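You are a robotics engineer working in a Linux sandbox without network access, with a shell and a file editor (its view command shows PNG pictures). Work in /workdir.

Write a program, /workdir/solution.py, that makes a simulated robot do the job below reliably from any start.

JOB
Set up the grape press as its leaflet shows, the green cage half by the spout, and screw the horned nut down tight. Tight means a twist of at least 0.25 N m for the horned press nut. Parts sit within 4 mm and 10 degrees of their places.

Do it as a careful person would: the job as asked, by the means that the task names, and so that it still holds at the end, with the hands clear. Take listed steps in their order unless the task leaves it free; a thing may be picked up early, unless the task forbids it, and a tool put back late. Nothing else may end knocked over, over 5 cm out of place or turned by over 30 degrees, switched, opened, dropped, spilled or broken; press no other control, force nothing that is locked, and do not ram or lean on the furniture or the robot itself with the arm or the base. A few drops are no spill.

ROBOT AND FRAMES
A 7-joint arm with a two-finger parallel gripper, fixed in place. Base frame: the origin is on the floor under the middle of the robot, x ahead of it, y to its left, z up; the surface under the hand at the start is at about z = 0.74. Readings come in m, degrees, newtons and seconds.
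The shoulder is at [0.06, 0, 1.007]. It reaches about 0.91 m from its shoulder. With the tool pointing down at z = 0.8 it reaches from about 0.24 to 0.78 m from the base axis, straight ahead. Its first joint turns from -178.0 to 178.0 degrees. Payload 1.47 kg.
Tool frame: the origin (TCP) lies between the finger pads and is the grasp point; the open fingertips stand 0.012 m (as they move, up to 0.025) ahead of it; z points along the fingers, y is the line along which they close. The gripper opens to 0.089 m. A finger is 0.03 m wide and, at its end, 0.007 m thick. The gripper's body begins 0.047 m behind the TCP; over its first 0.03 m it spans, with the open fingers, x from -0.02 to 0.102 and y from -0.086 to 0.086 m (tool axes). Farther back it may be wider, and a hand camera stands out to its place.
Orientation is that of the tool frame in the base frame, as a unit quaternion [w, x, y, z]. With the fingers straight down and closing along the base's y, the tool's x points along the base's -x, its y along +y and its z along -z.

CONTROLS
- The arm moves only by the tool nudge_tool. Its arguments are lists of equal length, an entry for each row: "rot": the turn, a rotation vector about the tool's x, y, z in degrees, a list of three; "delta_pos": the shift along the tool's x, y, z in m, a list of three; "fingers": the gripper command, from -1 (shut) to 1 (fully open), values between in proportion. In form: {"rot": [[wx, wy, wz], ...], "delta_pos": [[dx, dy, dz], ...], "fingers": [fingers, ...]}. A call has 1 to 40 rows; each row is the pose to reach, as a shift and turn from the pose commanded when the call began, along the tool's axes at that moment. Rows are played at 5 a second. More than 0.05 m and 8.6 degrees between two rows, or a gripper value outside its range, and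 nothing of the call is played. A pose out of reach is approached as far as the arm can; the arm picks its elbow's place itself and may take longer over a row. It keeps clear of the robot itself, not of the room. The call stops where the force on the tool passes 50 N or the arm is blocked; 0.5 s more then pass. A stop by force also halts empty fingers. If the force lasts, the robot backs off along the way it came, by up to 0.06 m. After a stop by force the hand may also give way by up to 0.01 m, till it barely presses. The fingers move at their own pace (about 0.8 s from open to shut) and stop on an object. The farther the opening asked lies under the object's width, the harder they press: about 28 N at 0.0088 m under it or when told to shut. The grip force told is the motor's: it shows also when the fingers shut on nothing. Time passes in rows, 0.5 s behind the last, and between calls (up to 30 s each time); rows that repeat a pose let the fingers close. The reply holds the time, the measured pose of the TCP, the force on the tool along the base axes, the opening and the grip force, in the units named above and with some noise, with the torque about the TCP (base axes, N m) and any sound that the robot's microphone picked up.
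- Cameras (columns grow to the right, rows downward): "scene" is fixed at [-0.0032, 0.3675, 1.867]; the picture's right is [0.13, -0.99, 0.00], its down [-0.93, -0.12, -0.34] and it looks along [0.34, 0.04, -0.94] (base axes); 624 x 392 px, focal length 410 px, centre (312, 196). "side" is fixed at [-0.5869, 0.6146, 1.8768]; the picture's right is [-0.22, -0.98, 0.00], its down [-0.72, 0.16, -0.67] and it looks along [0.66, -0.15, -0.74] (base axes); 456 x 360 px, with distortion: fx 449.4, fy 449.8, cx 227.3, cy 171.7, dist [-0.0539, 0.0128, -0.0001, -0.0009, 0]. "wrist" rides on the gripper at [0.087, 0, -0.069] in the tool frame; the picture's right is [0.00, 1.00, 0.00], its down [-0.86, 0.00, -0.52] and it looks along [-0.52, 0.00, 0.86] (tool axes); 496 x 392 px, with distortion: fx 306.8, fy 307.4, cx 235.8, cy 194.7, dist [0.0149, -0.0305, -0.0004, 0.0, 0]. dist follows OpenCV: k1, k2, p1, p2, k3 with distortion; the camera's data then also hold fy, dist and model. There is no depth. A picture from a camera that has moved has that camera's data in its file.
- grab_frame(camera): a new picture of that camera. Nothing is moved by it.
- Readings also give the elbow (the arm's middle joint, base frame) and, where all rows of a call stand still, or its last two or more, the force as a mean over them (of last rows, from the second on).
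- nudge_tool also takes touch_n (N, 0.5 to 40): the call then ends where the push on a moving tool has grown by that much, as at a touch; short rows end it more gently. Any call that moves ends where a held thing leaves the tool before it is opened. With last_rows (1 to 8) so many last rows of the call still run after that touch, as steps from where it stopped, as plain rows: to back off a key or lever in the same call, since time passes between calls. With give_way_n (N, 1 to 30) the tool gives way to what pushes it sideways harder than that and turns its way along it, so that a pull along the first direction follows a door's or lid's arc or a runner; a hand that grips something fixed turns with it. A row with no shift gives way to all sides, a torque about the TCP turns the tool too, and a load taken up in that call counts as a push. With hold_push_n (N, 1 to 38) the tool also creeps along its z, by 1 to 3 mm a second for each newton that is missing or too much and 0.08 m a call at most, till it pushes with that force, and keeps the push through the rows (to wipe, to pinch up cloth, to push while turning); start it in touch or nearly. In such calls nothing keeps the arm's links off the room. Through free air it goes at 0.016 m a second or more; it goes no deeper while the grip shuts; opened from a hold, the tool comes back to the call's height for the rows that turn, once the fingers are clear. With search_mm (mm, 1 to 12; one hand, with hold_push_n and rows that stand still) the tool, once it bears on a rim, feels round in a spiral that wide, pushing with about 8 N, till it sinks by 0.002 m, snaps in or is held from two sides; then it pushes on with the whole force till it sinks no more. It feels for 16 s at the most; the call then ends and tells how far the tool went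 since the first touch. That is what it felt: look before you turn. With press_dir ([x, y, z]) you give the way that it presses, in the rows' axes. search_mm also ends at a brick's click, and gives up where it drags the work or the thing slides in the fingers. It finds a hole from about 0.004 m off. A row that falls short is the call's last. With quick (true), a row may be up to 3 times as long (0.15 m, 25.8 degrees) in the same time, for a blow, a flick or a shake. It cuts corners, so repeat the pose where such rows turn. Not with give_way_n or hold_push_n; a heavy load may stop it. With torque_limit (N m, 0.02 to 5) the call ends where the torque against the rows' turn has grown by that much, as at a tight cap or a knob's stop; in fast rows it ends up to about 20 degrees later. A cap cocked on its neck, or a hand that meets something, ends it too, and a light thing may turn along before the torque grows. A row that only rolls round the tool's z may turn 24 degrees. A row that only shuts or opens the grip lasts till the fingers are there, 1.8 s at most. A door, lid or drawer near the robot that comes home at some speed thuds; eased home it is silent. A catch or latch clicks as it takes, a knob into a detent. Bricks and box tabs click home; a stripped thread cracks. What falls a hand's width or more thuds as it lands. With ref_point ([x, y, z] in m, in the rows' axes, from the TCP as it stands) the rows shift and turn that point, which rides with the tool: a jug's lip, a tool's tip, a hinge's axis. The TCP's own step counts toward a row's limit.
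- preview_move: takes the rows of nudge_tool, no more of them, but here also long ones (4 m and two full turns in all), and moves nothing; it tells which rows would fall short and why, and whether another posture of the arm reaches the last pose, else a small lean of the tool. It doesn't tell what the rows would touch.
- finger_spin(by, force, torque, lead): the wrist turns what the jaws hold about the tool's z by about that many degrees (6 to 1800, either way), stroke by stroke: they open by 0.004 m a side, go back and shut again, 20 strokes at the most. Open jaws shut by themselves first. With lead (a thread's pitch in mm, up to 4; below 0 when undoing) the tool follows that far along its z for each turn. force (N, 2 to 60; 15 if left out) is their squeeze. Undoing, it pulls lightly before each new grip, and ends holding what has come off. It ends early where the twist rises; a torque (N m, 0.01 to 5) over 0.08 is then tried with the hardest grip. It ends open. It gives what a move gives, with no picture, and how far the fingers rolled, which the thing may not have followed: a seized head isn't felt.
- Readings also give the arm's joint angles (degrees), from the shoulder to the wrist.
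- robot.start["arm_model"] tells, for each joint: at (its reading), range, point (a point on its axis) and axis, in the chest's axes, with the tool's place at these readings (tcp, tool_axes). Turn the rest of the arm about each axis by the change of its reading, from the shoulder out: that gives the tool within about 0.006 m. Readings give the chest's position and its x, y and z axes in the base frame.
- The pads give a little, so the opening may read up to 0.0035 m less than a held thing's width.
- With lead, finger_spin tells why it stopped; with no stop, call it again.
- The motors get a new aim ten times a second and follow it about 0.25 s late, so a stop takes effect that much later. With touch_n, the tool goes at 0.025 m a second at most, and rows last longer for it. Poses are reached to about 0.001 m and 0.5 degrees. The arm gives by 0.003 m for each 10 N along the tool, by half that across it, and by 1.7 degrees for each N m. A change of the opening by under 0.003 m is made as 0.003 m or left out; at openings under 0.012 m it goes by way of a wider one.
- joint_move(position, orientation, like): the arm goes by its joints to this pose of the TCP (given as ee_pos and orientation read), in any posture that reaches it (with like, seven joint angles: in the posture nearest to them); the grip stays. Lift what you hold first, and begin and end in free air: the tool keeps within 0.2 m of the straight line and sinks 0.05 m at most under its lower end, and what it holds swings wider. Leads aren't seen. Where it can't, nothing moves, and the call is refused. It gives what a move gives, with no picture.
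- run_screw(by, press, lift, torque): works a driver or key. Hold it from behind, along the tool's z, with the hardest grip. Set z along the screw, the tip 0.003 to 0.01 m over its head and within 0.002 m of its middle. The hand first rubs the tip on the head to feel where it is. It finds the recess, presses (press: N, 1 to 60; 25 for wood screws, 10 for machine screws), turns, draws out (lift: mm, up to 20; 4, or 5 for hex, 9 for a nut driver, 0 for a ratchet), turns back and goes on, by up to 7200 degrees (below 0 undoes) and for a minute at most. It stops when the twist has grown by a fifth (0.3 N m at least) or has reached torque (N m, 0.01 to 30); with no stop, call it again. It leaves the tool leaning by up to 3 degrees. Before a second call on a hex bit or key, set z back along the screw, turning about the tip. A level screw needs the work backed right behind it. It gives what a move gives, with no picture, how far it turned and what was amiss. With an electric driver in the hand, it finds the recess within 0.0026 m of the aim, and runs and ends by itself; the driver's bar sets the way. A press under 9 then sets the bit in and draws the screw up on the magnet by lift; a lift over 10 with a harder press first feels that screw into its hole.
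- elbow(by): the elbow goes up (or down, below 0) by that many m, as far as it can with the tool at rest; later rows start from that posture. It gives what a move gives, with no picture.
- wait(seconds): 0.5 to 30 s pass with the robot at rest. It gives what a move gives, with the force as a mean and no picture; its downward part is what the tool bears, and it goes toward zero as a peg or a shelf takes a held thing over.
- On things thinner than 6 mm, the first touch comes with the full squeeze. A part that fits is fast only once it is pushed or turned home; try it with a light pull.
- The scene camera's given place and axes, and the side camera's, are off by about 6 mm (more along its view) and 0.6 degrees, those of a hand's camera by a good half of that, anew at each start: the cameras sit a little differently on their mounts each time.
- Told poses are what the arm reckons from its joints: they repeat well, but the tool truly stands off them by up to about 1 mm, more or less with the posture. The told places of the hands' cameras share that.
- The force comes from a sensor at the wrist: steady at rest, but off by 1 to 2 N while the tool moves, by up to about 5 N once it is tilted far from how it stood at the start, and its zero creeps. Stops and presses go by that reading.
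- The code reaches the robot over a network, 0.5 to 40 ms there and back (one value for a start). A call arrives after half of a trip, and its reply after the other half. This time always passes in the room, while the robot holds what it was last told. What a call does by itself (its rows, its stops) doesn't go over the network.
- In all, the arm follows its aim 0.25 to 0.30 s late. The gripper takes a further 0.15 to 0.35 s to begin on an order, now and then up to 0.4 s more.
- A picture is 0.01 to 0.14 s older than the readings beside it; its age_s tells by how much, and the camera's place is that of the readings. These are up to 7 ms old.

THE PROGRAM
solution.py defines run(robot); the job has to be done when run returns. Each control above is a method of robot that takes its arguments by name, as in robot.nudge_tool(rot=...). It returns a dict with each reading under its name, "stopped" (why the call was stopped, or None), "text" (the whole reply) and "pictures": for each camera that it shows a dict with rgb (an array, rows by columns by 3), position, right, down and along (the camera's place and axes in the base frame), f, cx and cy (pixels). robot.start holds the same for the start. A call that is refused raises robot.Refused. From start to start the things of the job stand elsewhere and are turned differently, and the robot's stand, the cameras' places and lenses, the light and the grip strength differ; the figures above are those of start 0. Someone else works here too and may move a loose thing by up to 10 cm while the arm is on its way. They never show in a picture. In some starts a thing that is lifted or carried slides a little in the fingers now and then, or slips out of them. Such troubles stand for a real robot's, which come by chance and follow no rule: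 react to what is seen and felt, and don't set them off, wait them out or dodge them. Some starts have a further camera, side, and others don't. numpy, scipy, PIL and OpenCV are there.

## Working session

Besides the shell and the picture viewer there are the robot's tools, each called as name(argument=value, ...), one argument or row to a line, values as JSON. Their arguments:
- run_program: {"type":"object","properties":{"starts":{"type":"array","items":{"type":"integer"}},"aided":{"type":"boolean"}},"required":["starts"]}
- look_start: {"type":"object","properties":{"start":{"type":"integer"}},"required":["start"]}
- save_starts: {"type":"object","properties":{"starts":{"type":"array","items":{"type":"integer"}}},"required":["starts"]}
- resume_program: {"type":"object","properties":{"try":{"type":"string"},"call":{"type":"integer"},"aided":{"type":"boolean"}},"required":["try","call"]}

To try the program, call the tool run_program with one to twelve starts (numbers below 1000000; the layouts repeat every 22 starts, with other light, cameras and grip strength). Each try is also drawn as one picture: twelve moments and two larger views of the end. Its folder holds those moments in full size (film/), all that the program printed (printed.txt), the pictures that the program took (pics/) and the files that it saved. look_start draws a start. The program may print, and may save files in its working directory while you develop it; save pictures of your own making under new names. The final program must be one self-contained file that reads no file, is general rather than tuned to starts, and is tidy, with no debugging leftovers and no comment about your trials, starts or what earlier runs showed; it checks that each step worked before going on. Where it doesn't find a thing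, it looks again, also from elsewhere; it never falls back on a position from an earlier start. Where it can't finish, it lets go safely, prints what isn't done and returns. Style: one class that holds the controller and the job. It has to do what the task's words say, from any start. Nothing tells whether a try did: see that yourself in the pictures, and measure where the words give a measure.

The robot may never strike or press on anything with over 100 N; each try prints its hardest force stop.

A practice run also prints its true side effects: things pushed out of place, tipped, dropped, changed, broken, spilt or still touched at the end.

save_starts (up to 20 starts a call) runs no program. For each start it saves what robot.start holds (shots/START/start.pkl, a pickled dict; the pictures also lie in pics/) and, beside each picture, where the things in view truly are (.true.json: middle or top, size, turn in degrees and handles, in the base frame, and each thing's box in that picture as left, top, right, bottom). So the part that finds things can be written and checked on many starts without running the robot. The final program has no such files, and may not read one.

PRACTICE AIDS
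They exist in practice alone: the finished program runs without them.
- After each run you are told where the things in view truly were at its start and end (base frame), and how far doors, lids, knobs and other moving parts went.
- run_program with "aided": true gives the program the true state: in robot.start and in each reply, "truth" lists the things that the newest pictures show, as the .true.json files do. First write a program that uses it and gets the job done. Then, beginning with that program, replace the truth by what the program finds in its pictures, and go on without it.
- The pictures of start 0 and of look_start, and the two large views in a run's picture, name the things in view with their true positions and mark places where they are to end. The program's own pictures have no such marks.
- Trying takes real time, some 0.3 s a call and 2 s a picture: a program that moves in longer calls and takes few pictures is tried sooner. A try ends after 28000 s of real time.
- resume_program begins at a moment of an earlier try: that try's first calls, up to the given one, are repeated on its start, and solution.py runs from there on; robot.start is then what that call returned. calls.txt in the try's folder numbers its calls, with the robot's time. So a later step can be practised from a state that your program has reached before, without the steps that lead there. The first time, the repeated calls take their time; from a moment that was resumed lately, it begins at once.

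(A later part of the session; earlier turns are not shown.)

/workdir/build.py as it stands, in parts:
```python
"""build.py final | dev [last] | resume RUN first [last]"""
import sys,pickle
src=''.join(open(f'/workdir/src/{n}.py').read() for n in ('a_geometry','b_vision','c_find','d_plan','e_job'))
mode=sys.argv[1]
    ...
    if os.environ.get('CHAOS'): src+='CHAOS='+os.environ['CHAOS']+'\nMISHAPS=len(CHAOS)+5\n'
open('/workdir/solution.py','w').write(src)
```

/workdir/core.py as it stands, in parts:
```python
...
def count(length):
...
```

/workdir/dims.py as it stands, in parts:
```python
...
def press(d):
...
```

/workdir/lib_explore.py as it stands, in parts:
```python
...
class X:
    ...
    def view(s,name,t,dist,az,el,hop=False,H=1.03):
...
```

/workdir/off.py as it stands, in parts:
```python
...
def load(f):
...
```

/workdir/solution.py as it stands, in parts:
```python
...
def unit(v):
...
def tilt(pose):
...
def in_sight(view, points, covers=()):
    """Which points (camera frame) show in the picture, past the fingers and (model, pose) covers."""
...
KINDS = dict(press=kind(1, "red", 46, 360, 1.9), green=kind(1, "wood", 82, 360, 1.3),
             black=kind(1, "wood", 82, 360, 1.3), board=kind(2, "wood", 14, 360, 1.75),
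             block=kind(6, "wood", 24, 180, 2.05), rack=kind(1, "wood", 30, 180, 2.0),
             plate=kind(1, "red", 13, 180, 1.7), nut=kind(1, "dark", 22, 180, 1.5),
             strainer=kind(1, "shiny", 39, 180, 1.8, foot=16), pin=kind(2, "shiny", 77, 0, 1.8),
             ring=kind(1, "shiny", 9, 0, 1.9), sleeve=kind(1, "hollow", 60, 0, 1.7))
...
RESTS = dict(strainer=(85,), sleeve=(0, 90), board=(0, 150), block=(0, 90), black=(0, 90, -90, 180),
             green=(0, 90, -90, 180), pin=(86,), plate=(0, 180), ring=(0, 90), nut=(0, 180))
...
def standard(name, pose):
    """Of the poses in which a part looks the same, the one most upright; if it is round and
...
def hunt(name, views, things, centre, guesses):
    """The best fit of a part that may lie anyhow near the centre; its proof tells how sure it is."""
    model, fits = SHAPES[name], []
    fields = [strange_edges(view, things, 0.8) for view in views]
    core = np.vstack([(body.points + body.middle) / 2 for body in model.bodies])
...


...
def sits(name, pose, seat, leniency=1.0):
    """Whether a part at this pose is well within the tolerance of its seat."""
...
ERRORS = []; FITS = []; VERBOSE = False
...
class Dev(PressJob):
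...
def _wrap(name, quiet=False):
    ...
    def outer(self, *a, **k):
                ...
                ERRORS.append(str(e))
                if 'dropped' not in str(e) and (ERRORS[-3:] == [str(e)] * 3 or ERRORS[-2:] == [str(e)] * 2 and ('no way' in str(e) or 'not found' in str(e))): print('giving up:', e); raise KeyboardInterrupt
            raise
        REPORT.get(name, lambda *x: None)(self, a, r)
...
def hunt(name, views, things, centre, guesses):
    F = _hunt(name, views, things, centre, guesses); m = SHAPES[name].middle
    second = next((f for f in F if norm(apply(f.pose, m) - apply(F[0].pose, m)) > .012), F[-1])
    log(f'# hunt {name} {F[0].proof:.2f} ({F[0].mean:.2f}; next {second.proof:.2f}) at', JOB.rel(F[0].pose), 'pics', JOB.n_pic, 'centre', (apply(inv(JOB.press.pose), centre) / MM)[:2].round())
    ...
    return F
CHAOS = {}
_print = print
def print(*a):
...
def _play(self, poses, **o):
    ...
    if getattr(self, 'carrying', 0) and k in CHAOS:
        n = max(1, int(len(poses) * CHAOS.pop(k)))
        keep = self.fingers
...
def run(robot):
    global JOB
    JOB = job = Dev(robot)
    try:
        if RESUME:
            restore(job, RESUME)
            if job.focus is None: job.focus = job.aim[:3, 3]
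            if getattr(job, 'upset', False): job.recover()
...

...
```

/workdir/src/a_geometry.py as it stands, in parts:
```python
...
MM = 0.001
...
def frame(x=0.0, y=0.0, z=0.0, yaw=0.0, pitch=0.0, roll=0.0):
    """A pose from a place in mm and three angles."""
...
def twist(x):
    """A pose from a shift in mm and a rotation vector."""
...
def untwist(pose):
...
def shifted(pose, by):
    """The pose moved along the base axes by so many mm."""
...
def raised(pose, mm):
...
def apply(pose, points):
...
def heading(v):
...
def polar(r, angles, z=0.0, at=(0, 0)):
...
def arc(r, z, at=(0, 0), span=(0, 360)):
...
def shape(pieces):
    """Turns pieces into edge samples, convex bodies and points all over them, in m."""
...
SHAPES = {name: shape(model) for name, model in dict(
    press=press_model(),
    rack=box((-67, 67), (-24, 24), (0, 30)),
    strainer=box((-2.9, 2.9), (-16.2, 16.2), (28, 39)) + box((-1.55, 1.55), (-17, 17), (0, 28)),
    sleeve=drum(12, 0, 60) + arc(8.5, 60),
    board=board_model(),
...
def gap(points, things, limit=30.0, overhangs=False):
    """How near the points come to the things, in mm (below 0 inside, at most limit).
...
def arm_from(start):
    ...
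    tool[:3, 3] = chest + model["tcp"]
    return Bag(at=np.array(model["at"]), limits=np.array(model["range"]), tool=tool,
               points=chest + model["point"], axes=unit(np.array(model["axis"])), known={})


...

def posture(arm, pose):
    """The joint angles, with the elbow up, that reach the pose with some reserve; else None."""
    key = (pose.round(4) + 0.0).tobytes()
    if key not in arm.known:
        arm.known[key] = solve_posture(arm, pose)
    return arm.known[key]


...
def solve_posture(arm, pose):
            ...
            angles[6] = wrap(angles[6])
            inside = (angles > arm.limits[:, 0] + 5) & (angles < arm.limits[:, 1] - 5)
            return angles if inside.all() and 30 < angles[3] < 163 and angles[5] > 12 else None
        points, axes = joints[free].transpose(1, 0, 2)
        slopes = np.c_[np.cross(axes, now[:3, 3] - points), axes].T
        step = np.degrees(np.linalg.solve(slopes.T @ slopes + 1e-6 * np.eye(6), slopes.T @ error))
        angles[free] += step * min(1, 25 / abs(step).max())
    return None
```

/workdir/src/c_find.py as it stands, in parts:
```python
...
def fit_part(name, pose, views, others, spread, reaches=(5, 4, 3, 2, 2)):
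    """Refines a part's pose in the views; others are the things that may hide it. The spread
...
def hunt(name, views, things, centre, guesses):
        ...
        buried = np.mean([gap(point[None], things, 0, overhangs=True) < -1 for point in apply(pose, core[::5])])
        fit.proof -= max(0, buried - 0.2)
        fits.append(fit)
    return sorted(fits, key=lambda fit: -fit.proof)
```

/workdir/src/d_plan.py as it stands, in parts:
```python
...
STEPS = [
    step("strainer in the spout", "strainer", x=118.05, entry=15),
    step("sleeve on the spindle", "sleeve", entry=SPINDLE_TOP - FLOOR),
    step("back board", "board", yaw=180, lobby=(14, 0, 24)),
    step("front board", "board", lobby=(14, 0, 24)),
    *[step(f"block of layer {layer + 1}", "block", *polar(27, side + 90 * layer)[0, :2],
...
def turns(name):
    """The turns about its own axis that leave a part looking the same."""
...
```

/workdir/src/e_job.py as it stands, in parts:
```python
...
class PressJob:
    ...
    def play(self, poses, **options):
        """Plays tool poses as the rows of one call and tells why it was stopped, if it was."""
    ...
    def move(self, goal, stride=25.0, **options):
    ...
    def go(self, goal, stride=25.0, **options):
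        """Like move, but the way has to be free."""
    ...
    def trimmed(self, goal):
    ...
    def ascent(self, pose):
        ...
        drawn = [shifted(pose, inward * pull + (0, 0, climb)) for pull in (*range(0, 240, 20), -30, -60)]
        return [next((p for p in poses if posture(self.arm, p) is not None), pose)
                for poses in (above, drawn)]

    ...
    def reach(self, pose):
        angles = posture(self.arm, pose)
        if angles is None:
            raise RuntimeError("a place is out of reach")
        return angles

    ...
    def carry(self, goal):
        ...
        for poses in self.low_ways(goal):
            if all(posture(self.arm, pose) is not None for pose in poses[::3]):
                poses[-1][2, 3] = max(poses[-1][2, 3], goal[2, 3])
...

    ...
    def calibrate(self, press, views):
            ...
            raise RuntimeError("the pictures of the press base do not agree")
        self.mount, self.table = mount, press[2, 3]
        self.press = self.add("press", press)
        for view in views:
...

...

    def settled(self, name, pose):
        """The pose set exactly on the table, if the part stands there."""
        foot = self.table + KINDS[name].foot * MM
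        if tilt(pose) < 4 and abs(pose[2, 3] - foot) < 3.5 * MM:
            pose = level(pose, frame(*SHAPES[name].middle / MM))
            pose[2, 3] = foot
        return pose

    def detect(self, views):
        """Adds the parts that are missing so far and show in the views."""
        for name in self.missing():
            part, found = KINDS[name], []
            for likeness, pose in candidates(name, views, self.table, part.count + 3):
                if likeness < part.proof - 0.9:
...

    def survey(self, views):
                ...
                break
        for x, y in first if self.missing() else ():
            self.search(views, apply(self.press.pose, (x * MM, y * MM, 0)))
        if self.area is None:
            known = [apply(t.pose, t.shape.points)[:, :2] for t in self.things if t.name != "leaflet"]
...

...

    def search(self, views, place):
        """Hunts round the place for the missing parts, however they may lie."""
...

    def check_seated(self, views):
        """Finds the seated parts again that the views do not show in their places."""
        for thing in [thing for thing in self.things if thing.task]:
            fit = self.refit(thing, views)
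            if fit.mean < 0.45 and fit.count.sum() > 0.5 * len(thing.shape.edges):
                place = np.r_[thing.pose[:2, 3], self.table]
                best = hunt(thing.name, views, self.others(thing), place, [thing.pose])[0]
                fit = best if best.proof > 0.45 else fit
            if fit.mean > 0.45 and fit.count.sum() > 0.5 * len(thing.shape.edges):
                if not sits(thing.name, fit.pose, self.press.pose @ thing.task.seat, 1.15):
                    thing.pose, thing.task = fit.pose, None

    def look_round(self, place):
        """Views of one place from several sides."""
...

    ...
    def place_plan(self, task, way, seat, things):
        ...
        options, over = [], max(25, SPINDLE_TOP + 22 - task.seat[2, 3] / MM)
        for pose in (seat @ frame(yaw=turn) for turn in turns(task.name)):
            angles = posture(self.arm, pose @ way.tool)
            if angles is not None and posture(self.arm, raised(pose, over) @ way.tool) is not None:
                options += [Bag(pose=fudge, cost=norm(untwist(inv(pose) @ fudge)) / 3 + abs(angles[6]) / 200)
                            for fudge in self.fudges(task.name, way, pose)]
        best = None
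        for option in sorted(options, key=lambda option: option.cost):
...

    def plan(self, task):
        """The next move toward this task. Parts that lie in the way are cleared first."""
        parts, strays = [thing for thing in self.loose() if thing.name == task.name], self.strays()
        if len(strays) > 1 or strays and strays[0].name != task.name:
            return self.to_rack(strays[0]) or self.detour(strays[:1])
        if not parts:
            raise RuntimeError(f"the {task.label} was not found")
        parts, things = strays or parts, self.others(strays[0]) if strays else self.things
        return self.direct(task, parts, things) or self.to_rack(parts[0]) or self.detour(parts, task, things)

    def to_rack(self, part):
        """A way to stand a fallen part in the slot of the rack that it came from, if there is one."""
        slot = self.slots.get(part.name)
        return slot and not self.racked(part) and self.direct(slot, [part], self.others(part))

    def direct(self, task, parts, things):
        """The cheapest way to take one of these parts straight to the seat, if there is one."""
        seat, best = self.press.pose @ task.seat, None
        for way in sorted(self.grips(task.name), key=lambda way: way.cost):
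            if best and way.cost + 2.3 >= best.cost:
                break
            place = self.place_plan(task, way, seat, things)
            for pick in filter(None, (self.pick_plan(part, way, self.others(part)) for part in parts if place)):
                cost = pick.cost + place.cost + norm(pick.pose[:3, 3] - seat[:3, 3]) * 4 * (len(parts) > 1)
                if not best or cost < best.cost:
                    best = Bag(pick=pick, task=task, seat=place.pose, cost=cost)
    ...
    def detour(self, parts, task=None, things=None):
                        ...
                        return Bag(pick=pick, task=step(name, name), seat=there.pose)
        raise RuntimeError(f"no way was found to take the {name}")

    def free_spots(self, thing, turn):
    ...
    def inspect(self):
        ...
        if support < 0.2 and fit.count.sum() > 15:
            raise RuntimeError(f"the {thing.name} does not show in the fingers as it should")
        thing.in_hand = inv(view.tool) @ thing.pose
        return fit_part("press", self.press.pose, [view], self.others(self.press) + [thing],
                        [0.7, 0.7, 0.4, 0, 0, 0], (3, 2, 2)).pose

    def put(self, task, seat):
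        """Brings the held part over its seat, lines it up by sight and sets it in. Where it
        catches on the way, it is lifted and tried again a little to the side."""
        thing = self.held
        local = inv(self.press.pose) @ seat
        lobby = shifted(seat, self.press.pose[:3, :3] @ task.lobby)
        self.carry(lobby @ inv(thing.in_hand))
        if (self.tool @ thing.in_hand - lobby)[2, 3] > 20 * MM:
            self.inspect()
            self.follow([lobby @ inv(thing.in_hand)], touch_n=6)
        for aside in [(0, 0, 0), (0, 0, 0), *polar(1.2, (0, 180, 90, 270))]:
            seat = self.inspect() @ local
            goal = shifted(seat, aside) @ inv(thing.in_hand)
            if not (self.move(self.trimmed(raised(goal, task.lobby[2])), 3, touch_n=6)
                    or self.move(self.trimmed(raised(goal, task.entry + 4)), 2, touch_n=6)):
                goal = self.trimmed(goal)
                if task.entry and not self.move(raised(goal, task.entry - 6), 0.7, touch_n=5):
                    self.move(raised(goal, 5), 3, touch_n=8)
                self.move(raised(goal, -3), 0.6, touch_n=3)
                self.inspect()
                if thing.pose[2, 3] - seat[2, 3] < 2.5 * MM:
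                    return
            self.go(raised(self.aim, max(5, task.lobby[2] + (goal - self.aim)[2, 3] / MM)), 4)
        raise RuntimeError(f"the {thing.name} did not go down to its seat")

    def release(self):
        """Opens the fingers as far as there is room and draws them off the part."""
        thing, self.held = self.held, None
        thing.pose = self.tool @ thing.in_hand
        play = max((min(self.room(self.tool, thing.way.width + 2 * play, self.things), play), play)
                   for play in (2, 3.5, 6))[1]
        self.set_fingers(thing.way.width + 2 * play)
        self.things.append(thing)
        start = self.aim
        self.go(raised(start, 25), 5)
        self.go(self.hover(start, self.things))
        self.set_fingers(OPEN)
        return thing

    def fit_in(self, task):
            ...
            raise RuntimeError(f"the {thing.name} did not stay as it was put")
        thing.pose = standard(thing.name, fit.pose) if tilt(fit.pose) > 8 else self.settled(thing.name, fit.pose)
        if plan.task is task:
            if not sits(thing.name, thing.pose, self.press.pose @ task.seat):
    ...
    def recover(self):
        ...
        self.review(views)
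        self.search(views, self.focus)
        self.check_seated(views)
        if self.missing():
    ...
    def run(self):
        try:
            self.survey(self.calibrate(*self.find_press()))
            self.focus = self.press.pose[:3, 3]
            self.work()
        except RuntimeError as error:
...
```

View /workdir/v/a.png

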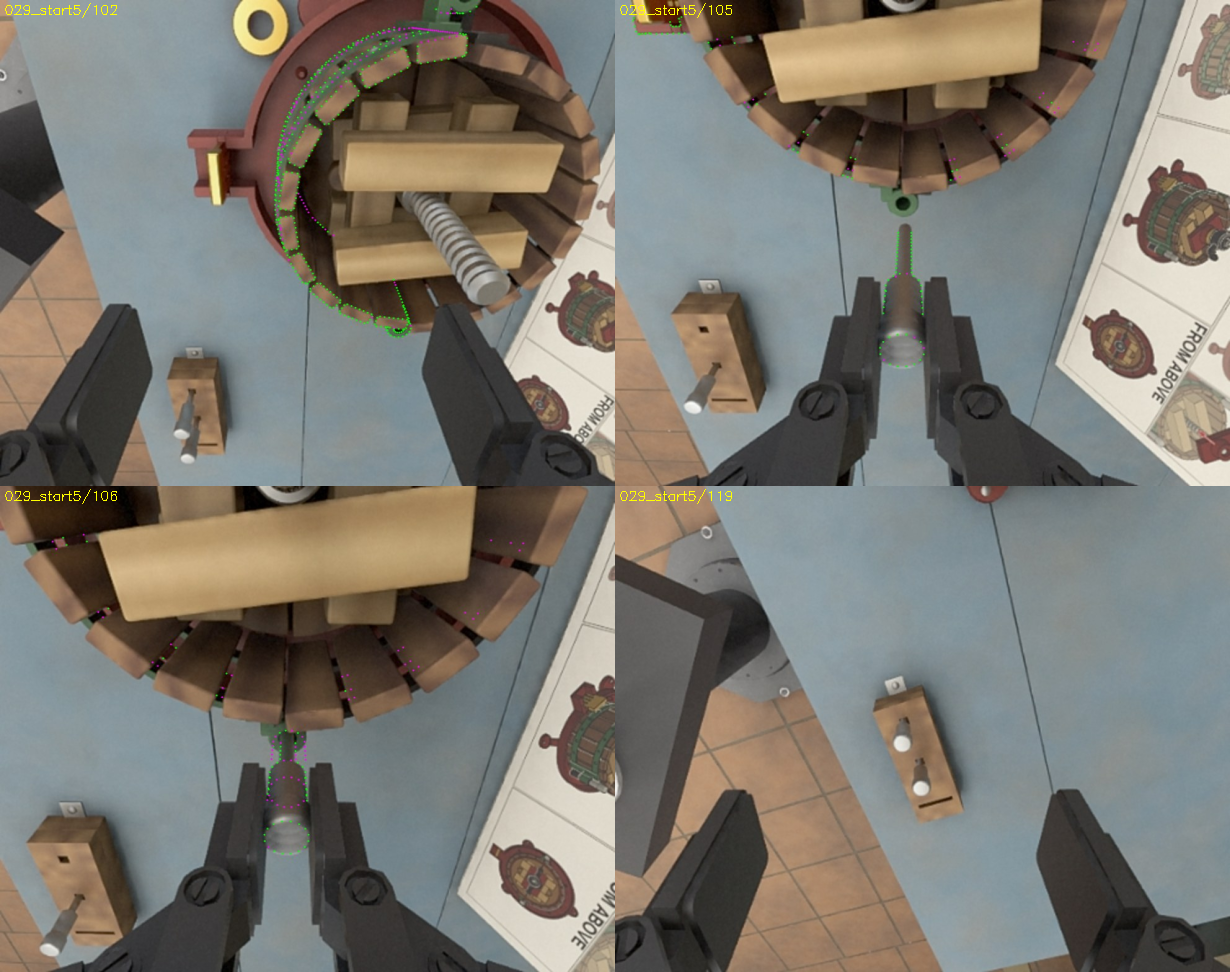

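```bash
cd /workdir && cat > x5.py <<'E'
def experiment(j):
    global VERBOSE
    task=STEPS[12]; plan=j.plan(task); j.grasp(plan.pick); j.lift(); thing=j.held; seat=plan.seat
    local = inv(j.press.pose) @ seat
    j.carry(shifted(seat, j.press.pose[:3,:3] @ task.lobby) @ inv(thing.in_hand))
    seat=j.inspect()@local; goal=seat@inv(thing.in_hand)
    v=j.last_view
    for t in j.things:
        if t.name in('black','green'): j.refit(t,[v])
    j.move(j.trimmed(raised(goal, task.lobby[2])), 3, touch_n=6); j.move(j.trimmed(raised(goal, task.entry + 4)), 2, touch_n=6)
    goal=j.trimmed(goal); VERBOSE=True
    j.move(raised(goal, task.entry - 6), 0.7, touch_n=5)
    if j.move(raised(goal, 5), 3, touch_n=5):
        j.play([j.aim]*3,hold_push_n=9,search_mm=4); log('EXP',j.reading['text'][:500])
    j.inspect()
    j.move(raised(j.aim,-30),1.5,touch_n=6); j.inspect()
E
python3 exp.py 029_start5 12 x5.py
```

```text
resume at call 534
```

resume_program(
  try="029_start5",
  call=534,
)

```text
start 5: the program ran to its end; ended at 1195 s after 28 calls; force stops 0; side effects: wj cage pin0 is still touched; picture: runs/030_start5/film.png
truly, at the start (base frame, m): black-banded cage half middle [0.19, 0.761, 0.781], turned -26.0 degrees; green-banded cage half middle [0.05, 0.703, 0.781], turned -43.0 degrees; half-moon board middle [0.47, 0.476, 0.756], turned -46.0 degrees; half-moon board middle [0.623, 0.273, 0.756], turned -37.0 degrees; press block middle [0.317, 0.313, 0.752], turned 63.0 degrees; press block middle [0.409, 0.308, 0.752], turned 45.0 degrees; press block middle [0.455, 0.29, 0.752], turned 46.0 degrees; press block middle [0.472, 0.235, 0.752], turned 36.0 degrees; press block middle [0.513, 0.193, 0.752], turned 40.0 degrees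; press block middle [0.594, 0.144, 0.752], turned 47.0 degrees; spindle sleeve middle [0.279, 0.395, 0.77], turned -11.0 degrees; red pressure plate middle [0.003, 0.542, 0.75], turned -47.0 degrees; brass thrust ring middle [0.18, 0.508, 0.744], turned -57.0 degrees; cage pin middle [0.358, 0.215, 0.779], turned -45.0 degrees; cage pin middle [0.388, 0.185, 0.779], turned -45.0 degrees; brass spout strainer middle [0.424, 0.148, 0.775], turned 45.0 degrees
truly, at the end (base frame, m): black-banded cage half middle [0.332, 0.542, 0.817], turned 136.0 degrees; green-banded cage half middle [0.281, 0.488, 0.817], turned -44.0 degrees; half-moon board middle [0.329, 0.541, 0.793], turned -44.0 degrees; half-moon board middle [0.28, 0.492, 0.793], turned 135.0 degrees; press block middle [0.326, 0.496, 0.802], turned 42.0 degrees; press block middle [0.323, 0.536, 0.826], turned 135.0 degrees; press block middle [0.284, 0.536, 0.802], turned -131.0 degrees; press block middle [0.284, 0.498, 0.826], turned 135.0 degrees; press block middle [0.287, 0.535, 0.85], turned 45.0 degrees; press block middle [0.323, 0.499, 0.85], turned -128.0 degrees; spindle sleeve middle [0.305, 0.517, 0.806], turned 94.0 degrees; red pressure plate middle [0.003, 0.542, 0.75], turned -47.0 degrees; brass thrust ring middle [0.18, 0.508, 0.744], turned -57.0 degrees; cage pin middle [0.376, 0.447, 0.833], turned -179.0 degrees; cage pin middle [0.388, 0.185, 0.779], turned -45.0 degrees; brass spout strainer middle [0.22, 0.433, 0.796], turned -45.0 degrees
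```

```bash
cd /workdir && grep -v "  pic\|^> " runs/030*/log.txt | cut -c1-520 | tail -16
```

```text
ee_pos: [0.3808, 0.443, 0.8705]
orientation: [-0.009, 0.384, 0.923, 0.0]
contact_force: [-1.6, 0.8, 0.1]
mean force: [-0.62, 1.02, 5.67]
moment: [-0.15, 0.02, 0.02]
gripper_width: 0.0157
grip_force: 27.9
joint angles: [35.2, 21.9, 20.6, 106.5, -8.2, 53.5, -75.4]
elbow: [0.1761, 0.1042, 1.2609]
joints allow a turn about the tool's z of: [290.0, -130.0]
the tool went since the first touch: [0.0039, -0.0015, -0.0495]
chest position: [-0.0001, 0.0, 1.007]
chest axes: [[1.0, 0.0, 0.000
  fits [ 0.3 ] press 0.32 n32 [-0.38  0.17 -0.09  0.    0.    0.  ] inhand [ 0.3  0.2 -2.6 -0.6 -0.7 -0. ] -> held [-3.0 99.5 54.1|-0.1 0.3 -0.2]
  560 nudge21 t1193.4 [-3.2 105.0 130.6|-90.2 -1.0 -179.6] F[-1.5, 0.7, 0.2] w15.7 touch_n=6 STOP stopped in row 5: the force on the tool changed by as much a
  fits [ 0.4 ] press 0.37 n30 [-0.42 -0.04 -0.07  0.    0.    0.  ] inhand [ 0.2  0.  -4.  -0.6 -0.5 -0. ] -> held [-2.9 99.5 55.7|-0.2 0.4 -0.4]
```

```bash
cd /workdir && grep -v "  pic\|^> " runs/030*/log.txt | cut -c1-220 | head -16
```

```text
  plan pin [175.8 251.1 0.0|135.0 0.0 0.0] lean 0 app None pads [ 0.  0. 71.] [-90.   0.] tcp 79.1 open 30 cost 3.3 seat [0.0 96.0 54.6|-0.0 0.0 0.0]
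  (plan took 11.3s cpu)
  refit pin 0.58 n40 [ 0.18 -0.18  0.    0.68  0.16  0.  ] -> [175.8 251.3 0.0|135.0 0.2 0.7]
  544 nudge4 t1146.5 [172.5 248.3 79.3|45.0 0.1 -179.9] F[-0.2, 1.1, -0.3] w15.7 
  grasp pin 0.35 n42 [-0.14 -0.24 -0.01  0.02  0.    0.  ]
  way 52 176,251,51 152,229,51 128,208,21 104,186,21 76,162,21 52,141,21 28,120,25 0,95,122
  fits [ 0.56 ] press 0.49 n97 [-0.25  0.08 -0.03  0.    0.    0.  ] inhand [ 0.5  0.3 -0.8 -0.7 -0.8 -0. ] -> held [-1.3 96.1 123.1|-0.3 0.6 0.1]
  refit black 0.22 n168 [ 1.17  1.05  0.06  0.    0.   -1.83] -> [-0.7 -1.0 36.2|178.3 0.0 0.0]
  refit green 0.57 n212 [-0.05  0.15  0.01  0.    0.    0.09] -> [0.5 -1.5 36.3|0.3 0.0 0.0]
  555 nudge15 t1170.3 [-0.5 101.3 180.2|-89.8 -0.8 -179.4] F[0.2, 1.0, 0.1] w15.7 touch_n=5 STOP stopped in row 11: the force on the tool changed by as much 
  556 nudge15 t1171.4 [-0.1 101.2 180.1|-89.8 -0.7 -179.3] F[-0.2, 0.8, -0.4] w15.7 touch_n=5 STOP stopped in row 3: the force on the tool changed by as much a
  557 nudge3 t1190.6 [-2.2 105.1 130.5|-90.2 -1.0 -179.6] F[-1.6, 0.8, 0.1] w15.7 hold_push_n=9 search_mm=4 STOP stopped in row 3: it sank and bears again, or is held from t
EXP time_s: 1190.6
ee_pos: [0.3808, 0.443, 0.8705]
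orientation: [-0.009, 0.384, 0.923, 0.0]
contact_force: [-1.6, 0.8, 0.1]
```

```bash
cd /workdir && cat > t10.py <<'E'
exec(open('/workdir/t4.py').read())
import glob,re
SHAPES['lug']=shape(arc(3.7,0)); SHAPES['lug2']=shape(arc(8,0))
for d in sorted(glob.glob('/workdir/runs/02[79]_start*')):
    run=d.split('/')[-1]; L=open(d+'/log.txt').read()
    for k in (12,13):
        m=re.search(r'=== step %d .*?  way.*?  pic (\d+)'%k,L,re.S)
        if not m: continue
        j=job(run,k); v=pics(run,int(m.group(1)),int(m.group(1)))[0]
        g=next(t for t in j.things if t.name=='green'); s=1 if k==12 else -1
        f=fit_part('green',g.pose,[v],[t for t in j.things if t is not g],[2,2,0,0,0,1])
        out=[]
        for n in('lug','lug2'):
            SH=fit_edges([(v,SHAPES[n],[(SHAPES['green'],inv(v.pose)@f.pose@frame(z=-1))])],lambda x:[inv(v.pose)@j.press.pose@frame(x[0],s*96+x[1],101.2)],[3,3],(4,3,2,2))
            out.append(f'{n} {SH.x} {SH.mean:.2f} n{SH.count[0]}')
        print(run,k,'camyaw %.0f'%heading((inv(j.press.pose)@v.tool)[:,0]),'green lug at',(apply(inv(j.press.pose)@f.pose,np.array([0,s*96,65])*MM)/MM-(0,s*96,0))[:2],f'{f.mean:.2f}',*out, 'STOPs',len(re.findall('touch_n=[58] STOP',re.search(r'=== step %d .*?=== step %d'%(k,k+1),L,re.S).group(0))))
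E
python3 t10.py
```

```text
027_start0 12 camyaw 90 green lug at [1.35 0.07] 0.47 lug [1.31 0.12] 0.53 n16 lug2 [1.16 0.38] 0.53 n17 STOPs 1
027_start0 13 camyaw -90 green lug at [ 0.27 -1.04] 0.57 lug [ 0.2  -0.65] 0.90 n16 lug2 [ 0.3  -1.17] 0.55 n17 STOPs 0
027_start3 12 camyaw 90 green lug at [-0.17 -0.4 ] 0.54 lug [-0.17 -0.54] 0.93 n16 lug2 [-0.07 -0.76] 0.51 n17 STOPs 0
027_start3 13 camyaw -90 green lug at [-1.92  0.2 ] 0.54 lug [-1.92  0.54] 0.90 n16 lug2 [-1.61  0.35] 0.54 n17 STOPs 0
027_start4 12 camyaw 90 green lug at [-0.52 -0.16] 0.67 lug [-0.61 -0.07] 0.97 n16 lug2 [-0.33  0.01] 0.65 n17 STOPs 0
027_start4 13 camyaw -90 green lug at [0.07 0.11] 0.72 lug [-0.    0.02] 0.96 n16 lug2 [ 0.04 -0.54] 0.66 n17 STOPs 0
027_start5 12 camyaw -90 green lug at [ 0.92 -0.77] 0.65 lug [ 0.93 -0.7 ] 0.97 n16 lug2 [ 0.6  -0.34] 0.57 n17 STOPs 0
027_start5 13 camyaw -90 green lug at [ 0.58 -0.93] 0.58 lug [ 0.65 -0.75] 0.96 n16 lug2 [ 0.68 -1.23] 0.70 n17 STOPs 0
027_start6 12 camyaw 90 green lug at [ 0.07 -0.12] 0.58 lug [-0.02 -0.33] 0.76 n16 lug2 [0.   0.21] 0.42 n17 STOPs 0
027_start6 13 camyaw -90 green lug at [ 0.08 -0.34] 0.61 lug [ 0.06 -0.19] 0.92 n16 lug2 [ 0.23 -0.78] 0.54 n17 STOPs 0
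027_start7 12 camyaw 90 green lug at [-0.1  -0.22] 0.59 lug [-0.26  0.11] 0.62 n16 lug2 [-0.04 -0.09] 0.48 n17 STOPs 0
027_start7 13 camyaw -90 green lug at [-0.33 -0.2 ] 0.70 lug [-0.36 -0.3 ] 0.96 n16 lug2 [ 0.15 -0.18] 0.50 n17 STOPs 0
027_start8 12 camyaw 90 green lug at [-0.15  0.69] 0.62 lug [-0.29  0.57] 0.96 n16 lug2 [-0.18  1.08] 0.62 n17 STOPs 0
027_start8 13 camyaw -90 green lug at [-0.65  0.9 ] 0.67 lug [-0.67  1.04] 0.94 n16 lug2 [-0.58  0.7 ] 0.56 n17 STOPs 0
029_start3 12 camyaw 90 green lug at [-0.    0.56] 0.54 lug [0.11 0.29] 0.92 n16 lug2 [0.07 0.61] 0.70 n17 STOPs 0
029_start3 13 camyaw -90 green lug at [-0.63  0.15] 0.54 lug [-0.61  0.5 ] 0.92 n16 lug2 [-0.53  0.06] 0.69 n17 STOPs 0
029_start5 12 camyaw -90 green lug at [-0.1  -1.45] 0.61 lug [-0.07 -1.26] 0.97 n16 lug2 [-0.24 -1.71] 0.63 n17 STOPs 8
029_start5 13 camyaw -90 green lug at [-1.29 -0.03] 0.62 lug [-1.33  0.19] 0.97 n16 lug2 [-1.14 -0.24] 0.80 n17 STOPs 2
029_start8 12 camyaw 90 green lug at [-1.16 -1.29] 0.58 lug [-1.23 -1.31] 0.95 n16 lug2 [-0.89 -1.08] 0.45 n17 STOPs 0
029_start8 13 camyaw -90 green lug at [-1.53  0.04] 0.66 lug [-1.61  0.12] 0.95 n16 lug2 [-1.05 -0.15] 0.55 n17 STOPs 0
```

```bash
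cd /workdir && python3 mos.py v/a.png 2 0.5 029_start5/81 029_start5/82 029_start5/83 029_start5/84; grep -n "  pic 8[0-4]$" -A1 runs/029_start5/log.txt | cut -c1-120 | head -20
```

```text
316:  pic 80
317-  refit block 0.95 n112 [ 0.5   0.67 -0.12  0.    0.   -0.02] -> [-0.6 26.6 98.1|-0.2 0.0 0.0]
--
324:  pic 81
325-  refit black 0.75 n284 [ 0.1  -1.59 -0.22  0.    0.   -0.21] -> [-127.3 -265.5 -0.2|18.6 0.0 0.0]
--
327:  pic 82
328-  grasp black 0.39 n274 [-0.56 -0.95  0.12 -0.03 -0.11 -1.04]
--
333:  pic 83
334-! inspect: the black does not show in the fingers as it should
--
343:  pic 84
344-! inspect: the black does not show in the fingers as it should
```

View /workdir/v/a.png

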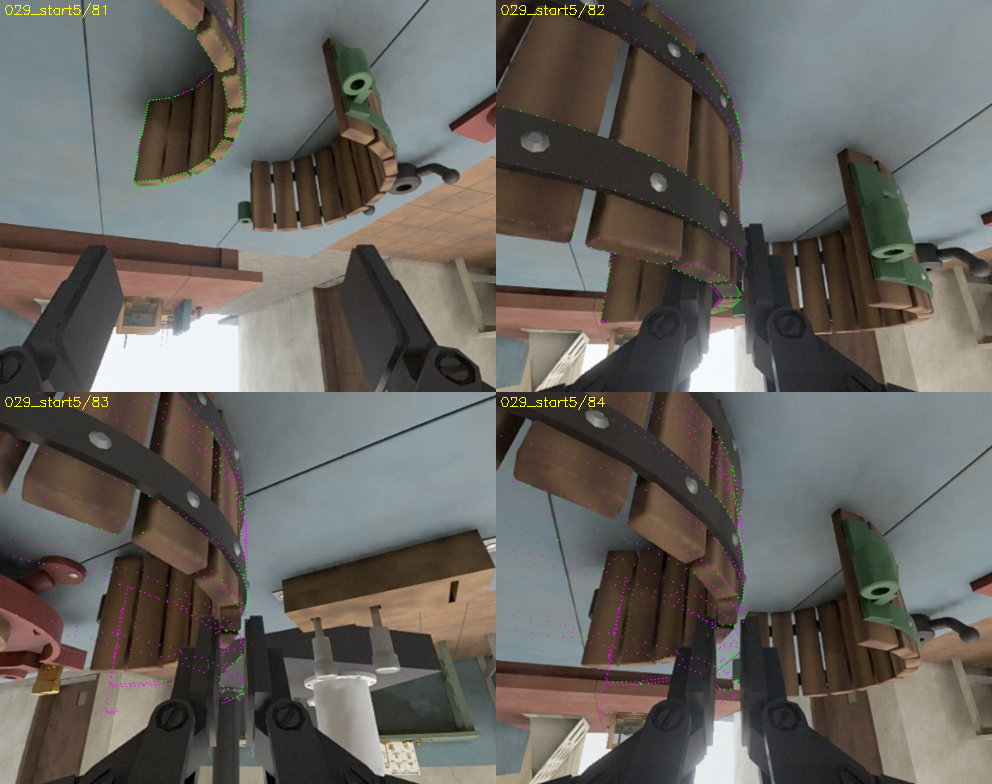

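```bash
cd /workdir && cat > t11.py <<'E'
exec(open('/workdir/t4.py').read())
j=job('029_start2',4); task=STEPS[4]; p=j.plan(task); way=p.pick.way
lobby = shifted(p.seat, j.press.pose[:3, :3] @ task.lobby)
for P in (p.seat,lobby,raised(p.seat,150)): print(posture(j.arm,P@way.tool))
j=job('029_start5',10)
for pic in (83,84):
    d=pickle.load(open(f'/workdir/runs/029_start5/p{pic:03d}.pkl','rb')); view=pics('029_start5',pic,pic)[0]
    name,in_hand,pads=d['held']; back=inv(view.pose); t=time.time(); F=[]
    for slid in np.arange(0,21,4):
        for sw in range(-36,37,6):
            held = raised(view.tool @ in_hand @ pads, -slid)@frame(pitch=sw)
            fit = _fit_edges([(view, SHAPES[name], [])], lambda x: [back @ held @ twist(x) @ inv(pads)],[2, 0.7, 2, 2, 3, 2], (12,8,6, 4, 3, 2, 2))
            F.append((fit.mean,slid,sw,untwist(inv(view.tool@in_hand@pads)@held@twist(fit.x))))
    print(time.time()-t)
    for f in sorted(F,key=lambda f:-f[0])[:6]: print('%.2f'%f[0],*f[1:])
E
python3 t11.py
```

```text
> plan block of layer 1
  plan block [70.5 214.0 0.0|177.9 0.0 0.0] lean 16 app None pads [29.  0. 20.] [ 0. 16.] tcp 40.2 open 38 cost 11.1 seat [0.0 28.8 50.2|4.0 0.0 0.0]
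  (plan took 4.5s cpu)
None
None
None
1.8179316520690918
0.24 8 12 [ 5.86 -0.05  7.15  2.21 14.31  0.25]
0.24 16 12 [ 8.15  0.16 12.27  1.42 10.43 -1.07]
0.24 16 -12 [ 9.35 -0.01 19.33 -1.39 -9.71 -2.12]
0.24 12 12 [ 7.42  0.21 10.44  2.89 12.26 -0.13]
0.24 16 -6 [11.63  0.54 16.31 -0.08 -4.33 -4.04]
0.23 16 18 [ 9.07 -0.42 14.05  1.7  17.45 -0.39]
1.7283592224121094
0.25 0 6 [ 0.78 -0.43  1.33  1.39  7.23  0.82]
0.24 16 36 [ 8.78 -0.79 13.13  0.93 36.02 -1.1 ]
0.23 16 30 [ 9.65 -0.65 13.67  1.2  30.37 -0.76]
0.23 0 12 [ 0.37 -0.49 -0.09  0.93 10.84  0.22]
0.22 12 12 [ 5.83 -0.78 10.88 -0.17 13.4  -0.73]
0.21 12 -12 [  4.97  -0.21  11.44  -0.74 -13.22   0.02]
```

```bash
cd /workdir && cp -r src src_bak3 && python3 - <<'E'
import re
p='/workdir/src/a_geometry.py'; s=open(p).read()
s=s.replace('''def posture(arm, pose):
    """The joint angles, with the elbow up, that reach the pose with some reserve; else None."""
    key = (pose.round(4) + 0.0).tobytes()
    if key not in arm.known:
        arm.known[key] = solve_posture(arm, pose)
    return arm.known[key]
''','''def posture(arm, pose, reserve=7):
    """The joint angles, with the elbow up, that reach the pose with so many degrees to spare;
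    else None."""
    key = (pose.round(4) + 0.0).tobytes()
    if key not in arm.known:
        arm.known[key] = solve_posture(arm, pose)
    angles = arm.known[key]
    inside = (angles > arm.limits[:, 0] + reserve) & (angles < arm.limits[:, 1] - reserve)
    return angles if inside.all() else None
''')
s=s.replace('''            inside = (angles > arm.limits[:, 0] + 5) & (angles < arm.limits[:, 1] - 5)
            return angles if inside.all() and 30 < angles[3] < 163 and angles[5] > 12 else None
''','''            return angles
''')
s=s.replace('''        angles[free] += step * min(1, 25 / abs(step).max())
    return None''','''        angles[free] += step * min(1, 25 / abs(step).max())
    return angles * np.nan''')
s=s.replace('''    return Bag(at=np.array(model["at"]), limits=np.array(model["range"]), tool=tool,
''','''    limits = np.array(model["range"])
    limits[3], limits[5, 0] = (23, 170), 5    # the elbow stays bent, the hand clear of the arm
    return Bag(at=np.array(model["at"]), limits=limits, tool=tool,
''')
open(p,'w').write(s)
E
cat > t11.py <<'E'
exec(open('/workdir/t4.py').read())
j=job('029_start2',4); task=STEPS[4]; p=j.plan(task); way=p.pick.way
lobby = shifted(p.seat, j.press.pose[:3, :3] @ task.lobby)
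print(j.arm.limits.T)
for P in (p.seat,lobby,raised(p.seat,150)): print(solve_posture(j.arm,P@way.tool))
E
python3 t11.py
```

```text
> plan block of layer 1
  plan block [68.4 137.7 0.0|-165.7 0.0 0.0] lean 0 app None pads [-40.   0.  20.] [0. 0.] tcp 41.0 open 38 cost 16.6 seat [0.0 28.8 50.2|-176.0 0.0 0.0]
  (plan took 3.3s cpu)
[[-175. -116. -175.   23. -175.    5. -175.]
 [ 175.  118.  175.  170.  175.  178.  175.]]
[ 52.05  16.38   0.   120.1   -0.01  43.54   2.92]
[ 50.91  14.73   0.   119.75  -0.01  45.53   1.78]
[ 52.05   5.44   0.   108.03  -0.01  66.53   2.92]
```

```bash
cd /workdir && python3 - <<'E'
p='/workdir/src/a_geometry.py'; s=open(p).read()
s=s.replace("reserve=7","reserve=5").replace("(23, 170), 5 ","(25, 168), 7 ")
open(p,'w').write(s)
p='/workdir/src/e_job.py'; s=open(p).read()
def rep(a,b):
    global s
    assert s.count(a)==1,(s.count(a),a)
    s=s.replace(a,b)
rep('''        return [next((p for p in poses if posture(self.arm, p) is not None), pose)
''','''        return [next((p for p in poses if posture(self.arm, p, 2) is not None), pose)
''')
rep('''        angles = posture(self.arm, pose)
        if angles is None:
            raise''','''        angles = posture(self.arm, pose, 0)
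        if angles is None:
            raise''')
rep('''if all(posture(self.arm, pose) is not None for pose in poses[::3]):''','''if all(posture(self.arm, pose, 0) is not None for pose in poses[::3]):''')
rep('''        for pose in (seat @ frame(yaw=turn) for turn in turns(task.name)):
            angles = posture(self.arm, pose @ way.tool)
            if angles is not None and posture(self.arm, raised(pose, over) @ way.tool) is not None:
                options += [Bag(pose=fudge, cost=norm(untwist(inv(pose) @ fudge)) / 3 + abs(angles[6]) / 200)
                            for fudge in self.fudges(task.name, way, pose)]
''','''        for exact in (seat @ frame(yaw=turn) for turn in turns(task.name)):
            for pose in self.fudges(task.name, way, exact):
                angles = posture(self.arm, pose @ way.tool)
                if angles is not None and posture(self.arm, raised(pose, over) @ way.tool) is not None:
                    cost = norm(untwist(inv(exact) @ pose)) / 3 + abs(angles[6]) / 200
                    options.append(Bag(pose=pose, cost=cost))
''')
rep('''            raise RuntimeError(f"the {thing.name} does not show in the fingers as it should")
        thing.in_hand = inv(view.tool) @ thing.pose
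''','''            thing.in_hand = inv(view.tool) @ raised(view.tool @ thing.in_hand, -20)    # it may hang low
            raise RuntimeError(f"the {thing.name} does not show in the fingers as it should")
        thing.in_hand = inv(view.tool) @ thing.pose
''')
a=s.index('    def put(self'); b=s.index('    def release(self')
s=s[:a]+'''    def put(self, task, seat):
        """Brings the held part over its seat, lines it up by sight and sets it in."""
        thing = self.held
        local = inv(self.press.pose) @ seat
        lobby = shifted(seat, self.press.pose[:3, :3] @ task.lobby)
        self.carry(lobby @ inv(thing.in_hand))
        if (self.tool @ thing.in_hand - lobby)[2, 3] > 20 * MM:
            self.inspect()
            self.follow([lobby @ inv(thing.in_hand)], touch_n=6)
        for _ in range(2):
            goal = self.inspect() @ local @ inv(thing.in_hand)
            if gap(self.hand_points(goal, self.width), self.things) < -2:
                raise RuntimeError(f"the {thing.name} has shifted too far in the fingers")
            if not (self.move(self.trimmed(raised(goal, task.lobby[2])), 3, touch_n=6)
                    or self.move(self.trimmed(raised(goal, task.entry + 4)), 2, touch_n=6)):
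                if self.lower(self.trimmed(goal), task.entry, seat[2, 3]):
                    return
            self.go(raised(self.aim, max(5, task.lobby[2] + (goal - self.aim)[2, 3] / MM)), 4)
        raise RuntimeError(f"the {thing.name} did not go down to its seat")

    def lower(self, goal, entry, floor):
        """Lowers the tool to the goal and tells whether the held part has come down to the floor.
        Where it catches on the way in, it is eased off and tried a little to the side."""
        asides = [(0, 0, 0), *polar(1.5, range(0, 360, 90)), *polar(3, range(30, 390, 60))]
        for aside in asides * 2 if entry else asides[:1]:
            target, height = shifted(goal, aside), (self.aim - goal)[2, 3] / MM
            if norm(aside):
                self.move(raised(target, height), 1, touch_n=8)
            if height < 15 or not (self.move(raised(target, height - 10), 0.7, touch_n=5)
                                   or self.move(raised(target, 5), 3, touch_n=6)):
                self.move(raised(goal, min(5, height)), 1, touch_n=8)
                self.move(raised(goal, -3), 0.6, touch_n=3)
            self.inspect()
            if self.held.pose[2, 3] - floor < 2.5 * MM:
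                return True
            self.go(raised(self.aim, 2.5), 1.5)
        return False

'''+s[b:]
open(p,'w').write(s)

p='/workdir/src/c_find.py'; s=open(p).read()
rep('''        fit.proof -= max(0, buried - 0.2)
''','''        sunk = centre[2] - apply(pose, model.points)[:, 2].min()
        fit.proof -= max(0, buried - 0.2) + max(0, sunk / (10 * MM) - 0.3)
''')
open(p,'w').write(s)
E
cat t6.py
```

```text
"""t6.py RUN name pic0 pic1 x y : offline hunt"""
exec(open('/workdir/off.py').read())
run,name,a,b,x,y=sys.argv[1:7]
V=[loadp(f'runs/{run}/p{k:03d}.pkl') for k in range(int(a),int(b)+1)]
things=V[0].things; P=things[0].pose
if len(sys.argv)>7: things=[t for t in things if t.name!=name or norm((inv(P)@t.pose)[:2,3]/MM-[float(x),float(y)])>float(sys.argv[7])]
def rel(T):
    U=inv(P)@T; return '[%.1f %.1f %.1f|%.0f %.0f %.0f]'%(*(apply(U,SHAPES[name].middle)/MM),*Rotation.from_matrix(U[:3,:3]).as_euler('ZYX',degrees=True))
t=time.time(); F=hunt(name,V,things,apply(P,[float(x)*MM,float(y)*MM,0]),[]); print('time',time.time()-t)
shown=[]
for k,f in enumerate(F):
    if all(norm(apply(f.pose,SHAPES[name].middle)-apply(g.pose,SHAPES[name].middle))>.004 for g in shown) and len(shown)<4: shown.append(f); print(k,'%.2f %.2f'%(f.proof,f.mean),f.count,rel(f.pose))
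ims=[]
for v in V[:4]:
    back=inv(v.pose); im=draw(v,[(SHAPES[name],back@F[0].pose,[(t.shape,back@t.pose) for t in things])])
    u=(project(v,apply(back@F[0].pose,[SHAPES[name].middle]))[0]*2).astype(int); r=int(os.environ.get('R',140))
    u=np.clip(u,r,[992-r,784-r]); ims.append(cv2.resize(im[u[1]-r:u[1]+r,u[0]-r:u[0]+r],(280,280),interpolation=cv2.INTER_AREA))
tile(ims,4,'v/a.png')
```

```bash
cd /workdir && cat > ed.py <<'E'
class Ed:
    def __init__(s,n): s.p=f'/workdir/src/{n}.py'; s.s=open(s.p).read()
    def rep(s,a,b):
        assert s.s.count(a)==1,(s.s.count(a),a)
        s.s=s.s.replace(a,b); s.save()
    def fn(s,start,end,new):
        assert s.s.count(start)==1,(s.s.count(start),start)
        a=s.s.index(start); b=s.s.index(end,a+1); s.s=s.s[:a]+new+s.s[b:]; s.save()
    def save(s): open(s.p,'w').write(s.s)
E
python3 - <<'E'
from ed import Ed
e=Ed('e_job')
e.rep('''            if norm(aside):
                self.move(raised(target, height), 1, touch_n=8)
''','''            if norm(aside):
                if height < 15:
                    break
                self.move(raised(target, height), 1, touch_n=8)
''')
e.rep("for aside in asides * 2 if entry else asides[:1]:","for aside in asides * 2:")
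e.rep("def lower(self, goal, entry, floor):","def lower(self, goal, floor):")
e.rep("self.lower(self.trimmed(goal), task.entry, seat[2, 3])","self.lower(self.trimmed(goal), seat[2, 3])")
e.fn('    def settled(','    def detect(','''    def settled(self, name, pose):
        """The pose set exactly on the table, if the part rests there."""
        model = SHAPES[name]
        for pitch in (0, *RESTS.get(name, ())):
            rest = frame(yaw=heading(pose[:, 1]) - 90, pitch=pitch)
            z = self.table - (apply(rest, model.points)[:, 2].min() if pitch else -KINDS[name].foot * MM)
            rest[:3, 3] = apply(pose, model.middle) - apply(rest, model.middle)
            if norm(untwist(inv(rest) @ pose)[3:]) < (7 if pitch else 4) and abs(rest[2, 3] - z) < 3.5 * MM:
                rest[2, 3] = z
                return rest
        return pose

''')
e.rep('''        for x, y in first if self.missing() else ():
            self.search(views, apply(self.press.pose, (x * MM, y * MM, 0)))
''','''        places = apply(self.press.pose, np.c_[first, np.zeros(len(first))] * MM)
        self.search(views, [self.focus, *places], 0.45)
''')
e.fn('    def search(','    def check_seated(','''    def search(self, views, places, proof):
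        """Hunts round the places for the missing parts, however they may lie, and adds those
        that show with this proof."""
        for name in self.missing():
            while name in self.missing() and name in RESTS:
                seats = [self.press.pose @ task.seat for task in self.to_do() if task.name == name]
                fits = [fit for place in places
                        for fit in hunt(name, views, self.things, np.r_[place[:2], self.table], seats[:1])]
                fit = max(fits, key=lambda fit: fit.proof, default=None)
                if not fit or fit.proof < proof:
                    break
                self.add(name, self.settled(name, fit.pose))

''')
e.fn('    def check_seated(','    def look_round(','''    def check_seated(self, views):
        """Finds the seated parts again that the views should show, but not in their places."""
        for thing in [thing for thing in self.things if thing.task]:
            fit = self.refit(thing, views)
            if fit.count.sum() > 0.5 * len(thing.shape.edges):
                fits = [fit] if fit.mean > 0.4 else [
                    fit for fit in hunt(thing.name, views, self.others(thing), self.press.pose[:3, 3], [])
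                    if fit.proof > 0.65]
                if fits and not sits(thing.name, fits[0].pose, self.press.pose @ thing.task.seat, 1.15):
                    thing.pose, thing.task = fits[0].pose, None

''')
e.rep("        self.search(views, self.focus)\n","        self.search(views, [self.focus], 0.75)\n")
e.rep('''            self.survey(self.calibrate(*self.find_press()))
            self.focus = self.press.pose[:3, 3]
''','''            self.survey(self.calibrate(*self.find_press()))
''')
e.rep("        self.mount, self.table = mount, press[2, 3]\n","        self.mount, self.table, self.focus = mount, press[2, 3], press[:3, 3]\n")
e.fn('    def plan(','    def to_rack(','''    def plan(self, task):
        """The next move toward this task. Parts that lie in the way are cleared first."""
        parts, strays = [thing for thing in self.loose() if thing.name == task.name], self.strays()
        if len(strays) > 1 or strays and strays[0].name != task.name:
            parts, plan = strays, self.to_rack(strays[0]) or self.detour(strays[:1])
        elif parts:
            parts, things = strays or parts, self.others(strays[0]) if strays else self.things
            plan = (self.direct(task, parts, things) or self.to_rack(parts[0])
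                    or self.detour(parts, task, things))
        else:
            raise RuntimeError(f"the {task.label} was not found")
        return plan or self.make_room(parts[0])

    def make_room(self, part):
        """A way to move off one of the loose parts that hem this one in."""
        points = apply(part.pose, part.shape.points)
        gaps = [(gap(points, [other], 50), other) for other in self.loose()
                if other is not part and not self.racked(other)]
        for distance, other in sorted(gaps, key=lambda item: item[0]):
            plan = distance < 50 and self.detour([other])
            if plan:
                return plan
        raise RuntimeError(f"no way was found to take the {part.name}")

''')
e.rep('''        raise RuntimeError(f"no way was found to take the {name}")
''','''        return None
''')
e.rep('''        thing.pose = standard(thing.name, fit.pose) if tilt(fit.pose) > 8 else self.settled(thing.name, fit.pose)
''','''        thing.pose = self.settled(thing.name, standard(thing.name, fit.pose))
''')
c=Ed('c_find')
c.rep('''    """The best fit of a part that may lie anyhow near the centre; its proof tells how sure it is."""
    model, fits = SHAPES[name], []
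''','''    """Fits of a part that may lie anyhow near the centre, which is on the table. Their proof
    tells how sure they are, and the best comes first."""
    views = [view for view in views if in_sight(view, apply(inv(view.pose), [centre]))[0]]
    views = sorted(views, key=lambda view: -unit(centre - view.pose[:3, 3]) @ view.pose[:3, 2])[:5]
    if len(views) < 2:
        return []
    model, fits = SHAPES[name], []
''')
d=Ed('z_dev')
d.rep('''    second = next(''','''    if not F: return F
    second = next(''')
d.rep('''                if 'dropped' not in str(e) and (ERRORS[-3:] == [str(e)] * 3 or ERRORS[-2:] == [str(e)] * 2 and ('no way' in str(e) or 'not found' in str(e))): print('giving up:', e); raise KeyboardInterrupt
''','''                if 'dropped' not in str(e) and (ERRORS[-4:] == [str(e)] * 4 or ERRORS[-2:] == [str(e)] * 2 and ('no way' in str(e) or 'not found' in str(e))): skip(self, a[0], e)
''')
d.rep('''CHAOS = {}
''','''CHAOS = {}; SALT = None; SKIPPED = set()
def skip(job, task, e):
    k = next(k for k, t in enumerate(STEPS) if t is task)
    print(f'gave up {k}: {e}'); log(f'# GAVE UP {k}'); ERRORS.append('')
    if SALT is None: raise KeyboardInterrupt
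    SKIPPED.update({10: (10, 11, 12, 13), 11: (11, 12, 13)}.get(k, (k,)) if k in (0, 1, 10, 11, 12, 13) else [j for j in range(k, 17) if not 10 <= j <= 13])
    for t in job.strays() + [t for t in job.loose() if t.name == task.name and not job.racked(t)]:
        if t.name in KINDS: KINDS[t.name].count -= 1; t.name = 'junk'
    for n in job.missing(): KINDS[n].count -= 1
def to_do(self):
    todo = [t for t in PressJob.to_do(self) if not any(t is STEPS[k] for k in SKIPPED)]
    if not todo and (SKIPPED or SALT is not None and SALT % 2): raise KeyboardInterrupt
    return todo
Dev.to_do = to_do
''')
d.rep('''    JOB = job = Dev(robot)
''','''    JOB = job = Dev(robot)
    if SALT is not None:
        rng = np.random.default_rng(SALT + int(robot.start['pictures']['wrist']['rgb'].sum()))
        CHAOS.update({k: rng.uniform(0.05, 0.98) for k in range(17) if rng.random() < (0.3 if 4 <= k <= 9 else 0.6)})
''')
d.rep("n = max(1, int(len(poses) * CHAOS.pop(k)))","n = min(37, max(1, int(len(poses) * CHAOS.pop(k))))")
open('build.py','w').write(open('build.py').read().replace("open('/workdir/solution.py'","    if os.environ.get('SALT'): src+='SALT='+os.environ['SALT']+'\\nMISHAPS=40\\n'\nopen('/workdir/solution.py'"))
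E
grep -n "range(60)" src/e_job.py; cat > t11.py <<'E'
exec(open('/workdir/t4.py').read())
j=job('028_start4','c73')
for t in j.things: t.pose=j.settled(t.name,t.pose) if t.name=='strainer' else t.pose
j.plan(STEPS[0])
for run,k,a,b in (('029_start7','c134',32,35),('029_start11','c103',27,30)):
    j=job(run,k); V=pics(run,a,b); j.review(V); j.focus=apply(j.press.pose,np.array({'029_start7':(-123,402,0)}.get(run,(-82,128,0)))*MM)
    if run=='029_start11': j.forget(min(j.loose(),key=lambda t:norm(t.pose[:3,3]-j.focus))) if 'board' not in j.missing() else 0
    j.search(V,[j.focus],0.75)
E
python3 t11.py 2>&1 | cut -c1-220
```

```text
822:        for _ in range(60):
> plan strainer in the spout
  plan block [32.9 280.2 0.0|-179.6 0.0 0.0] lean 0 app None pads [40.  0. 20.] [0. 0.] tcp 30.0 open 33.0 cost -1.0 seat [-30.0 270.0 0.0|90.0 0.0 0.0]
  (plan took 20.6s cpu)
# hunt board 1.13 (0.76; next 0.74) at [-10.7 433.7 -0.8|-171.5 -0.0 -1.0] pics 30 centre [-123.  402.]
# hunt board 1.05 (0.75; next 0.63) at [-54.3 140.3 -1.0|156.2 -1.1 0.1] pics 24 centre [-82. 128.]
```

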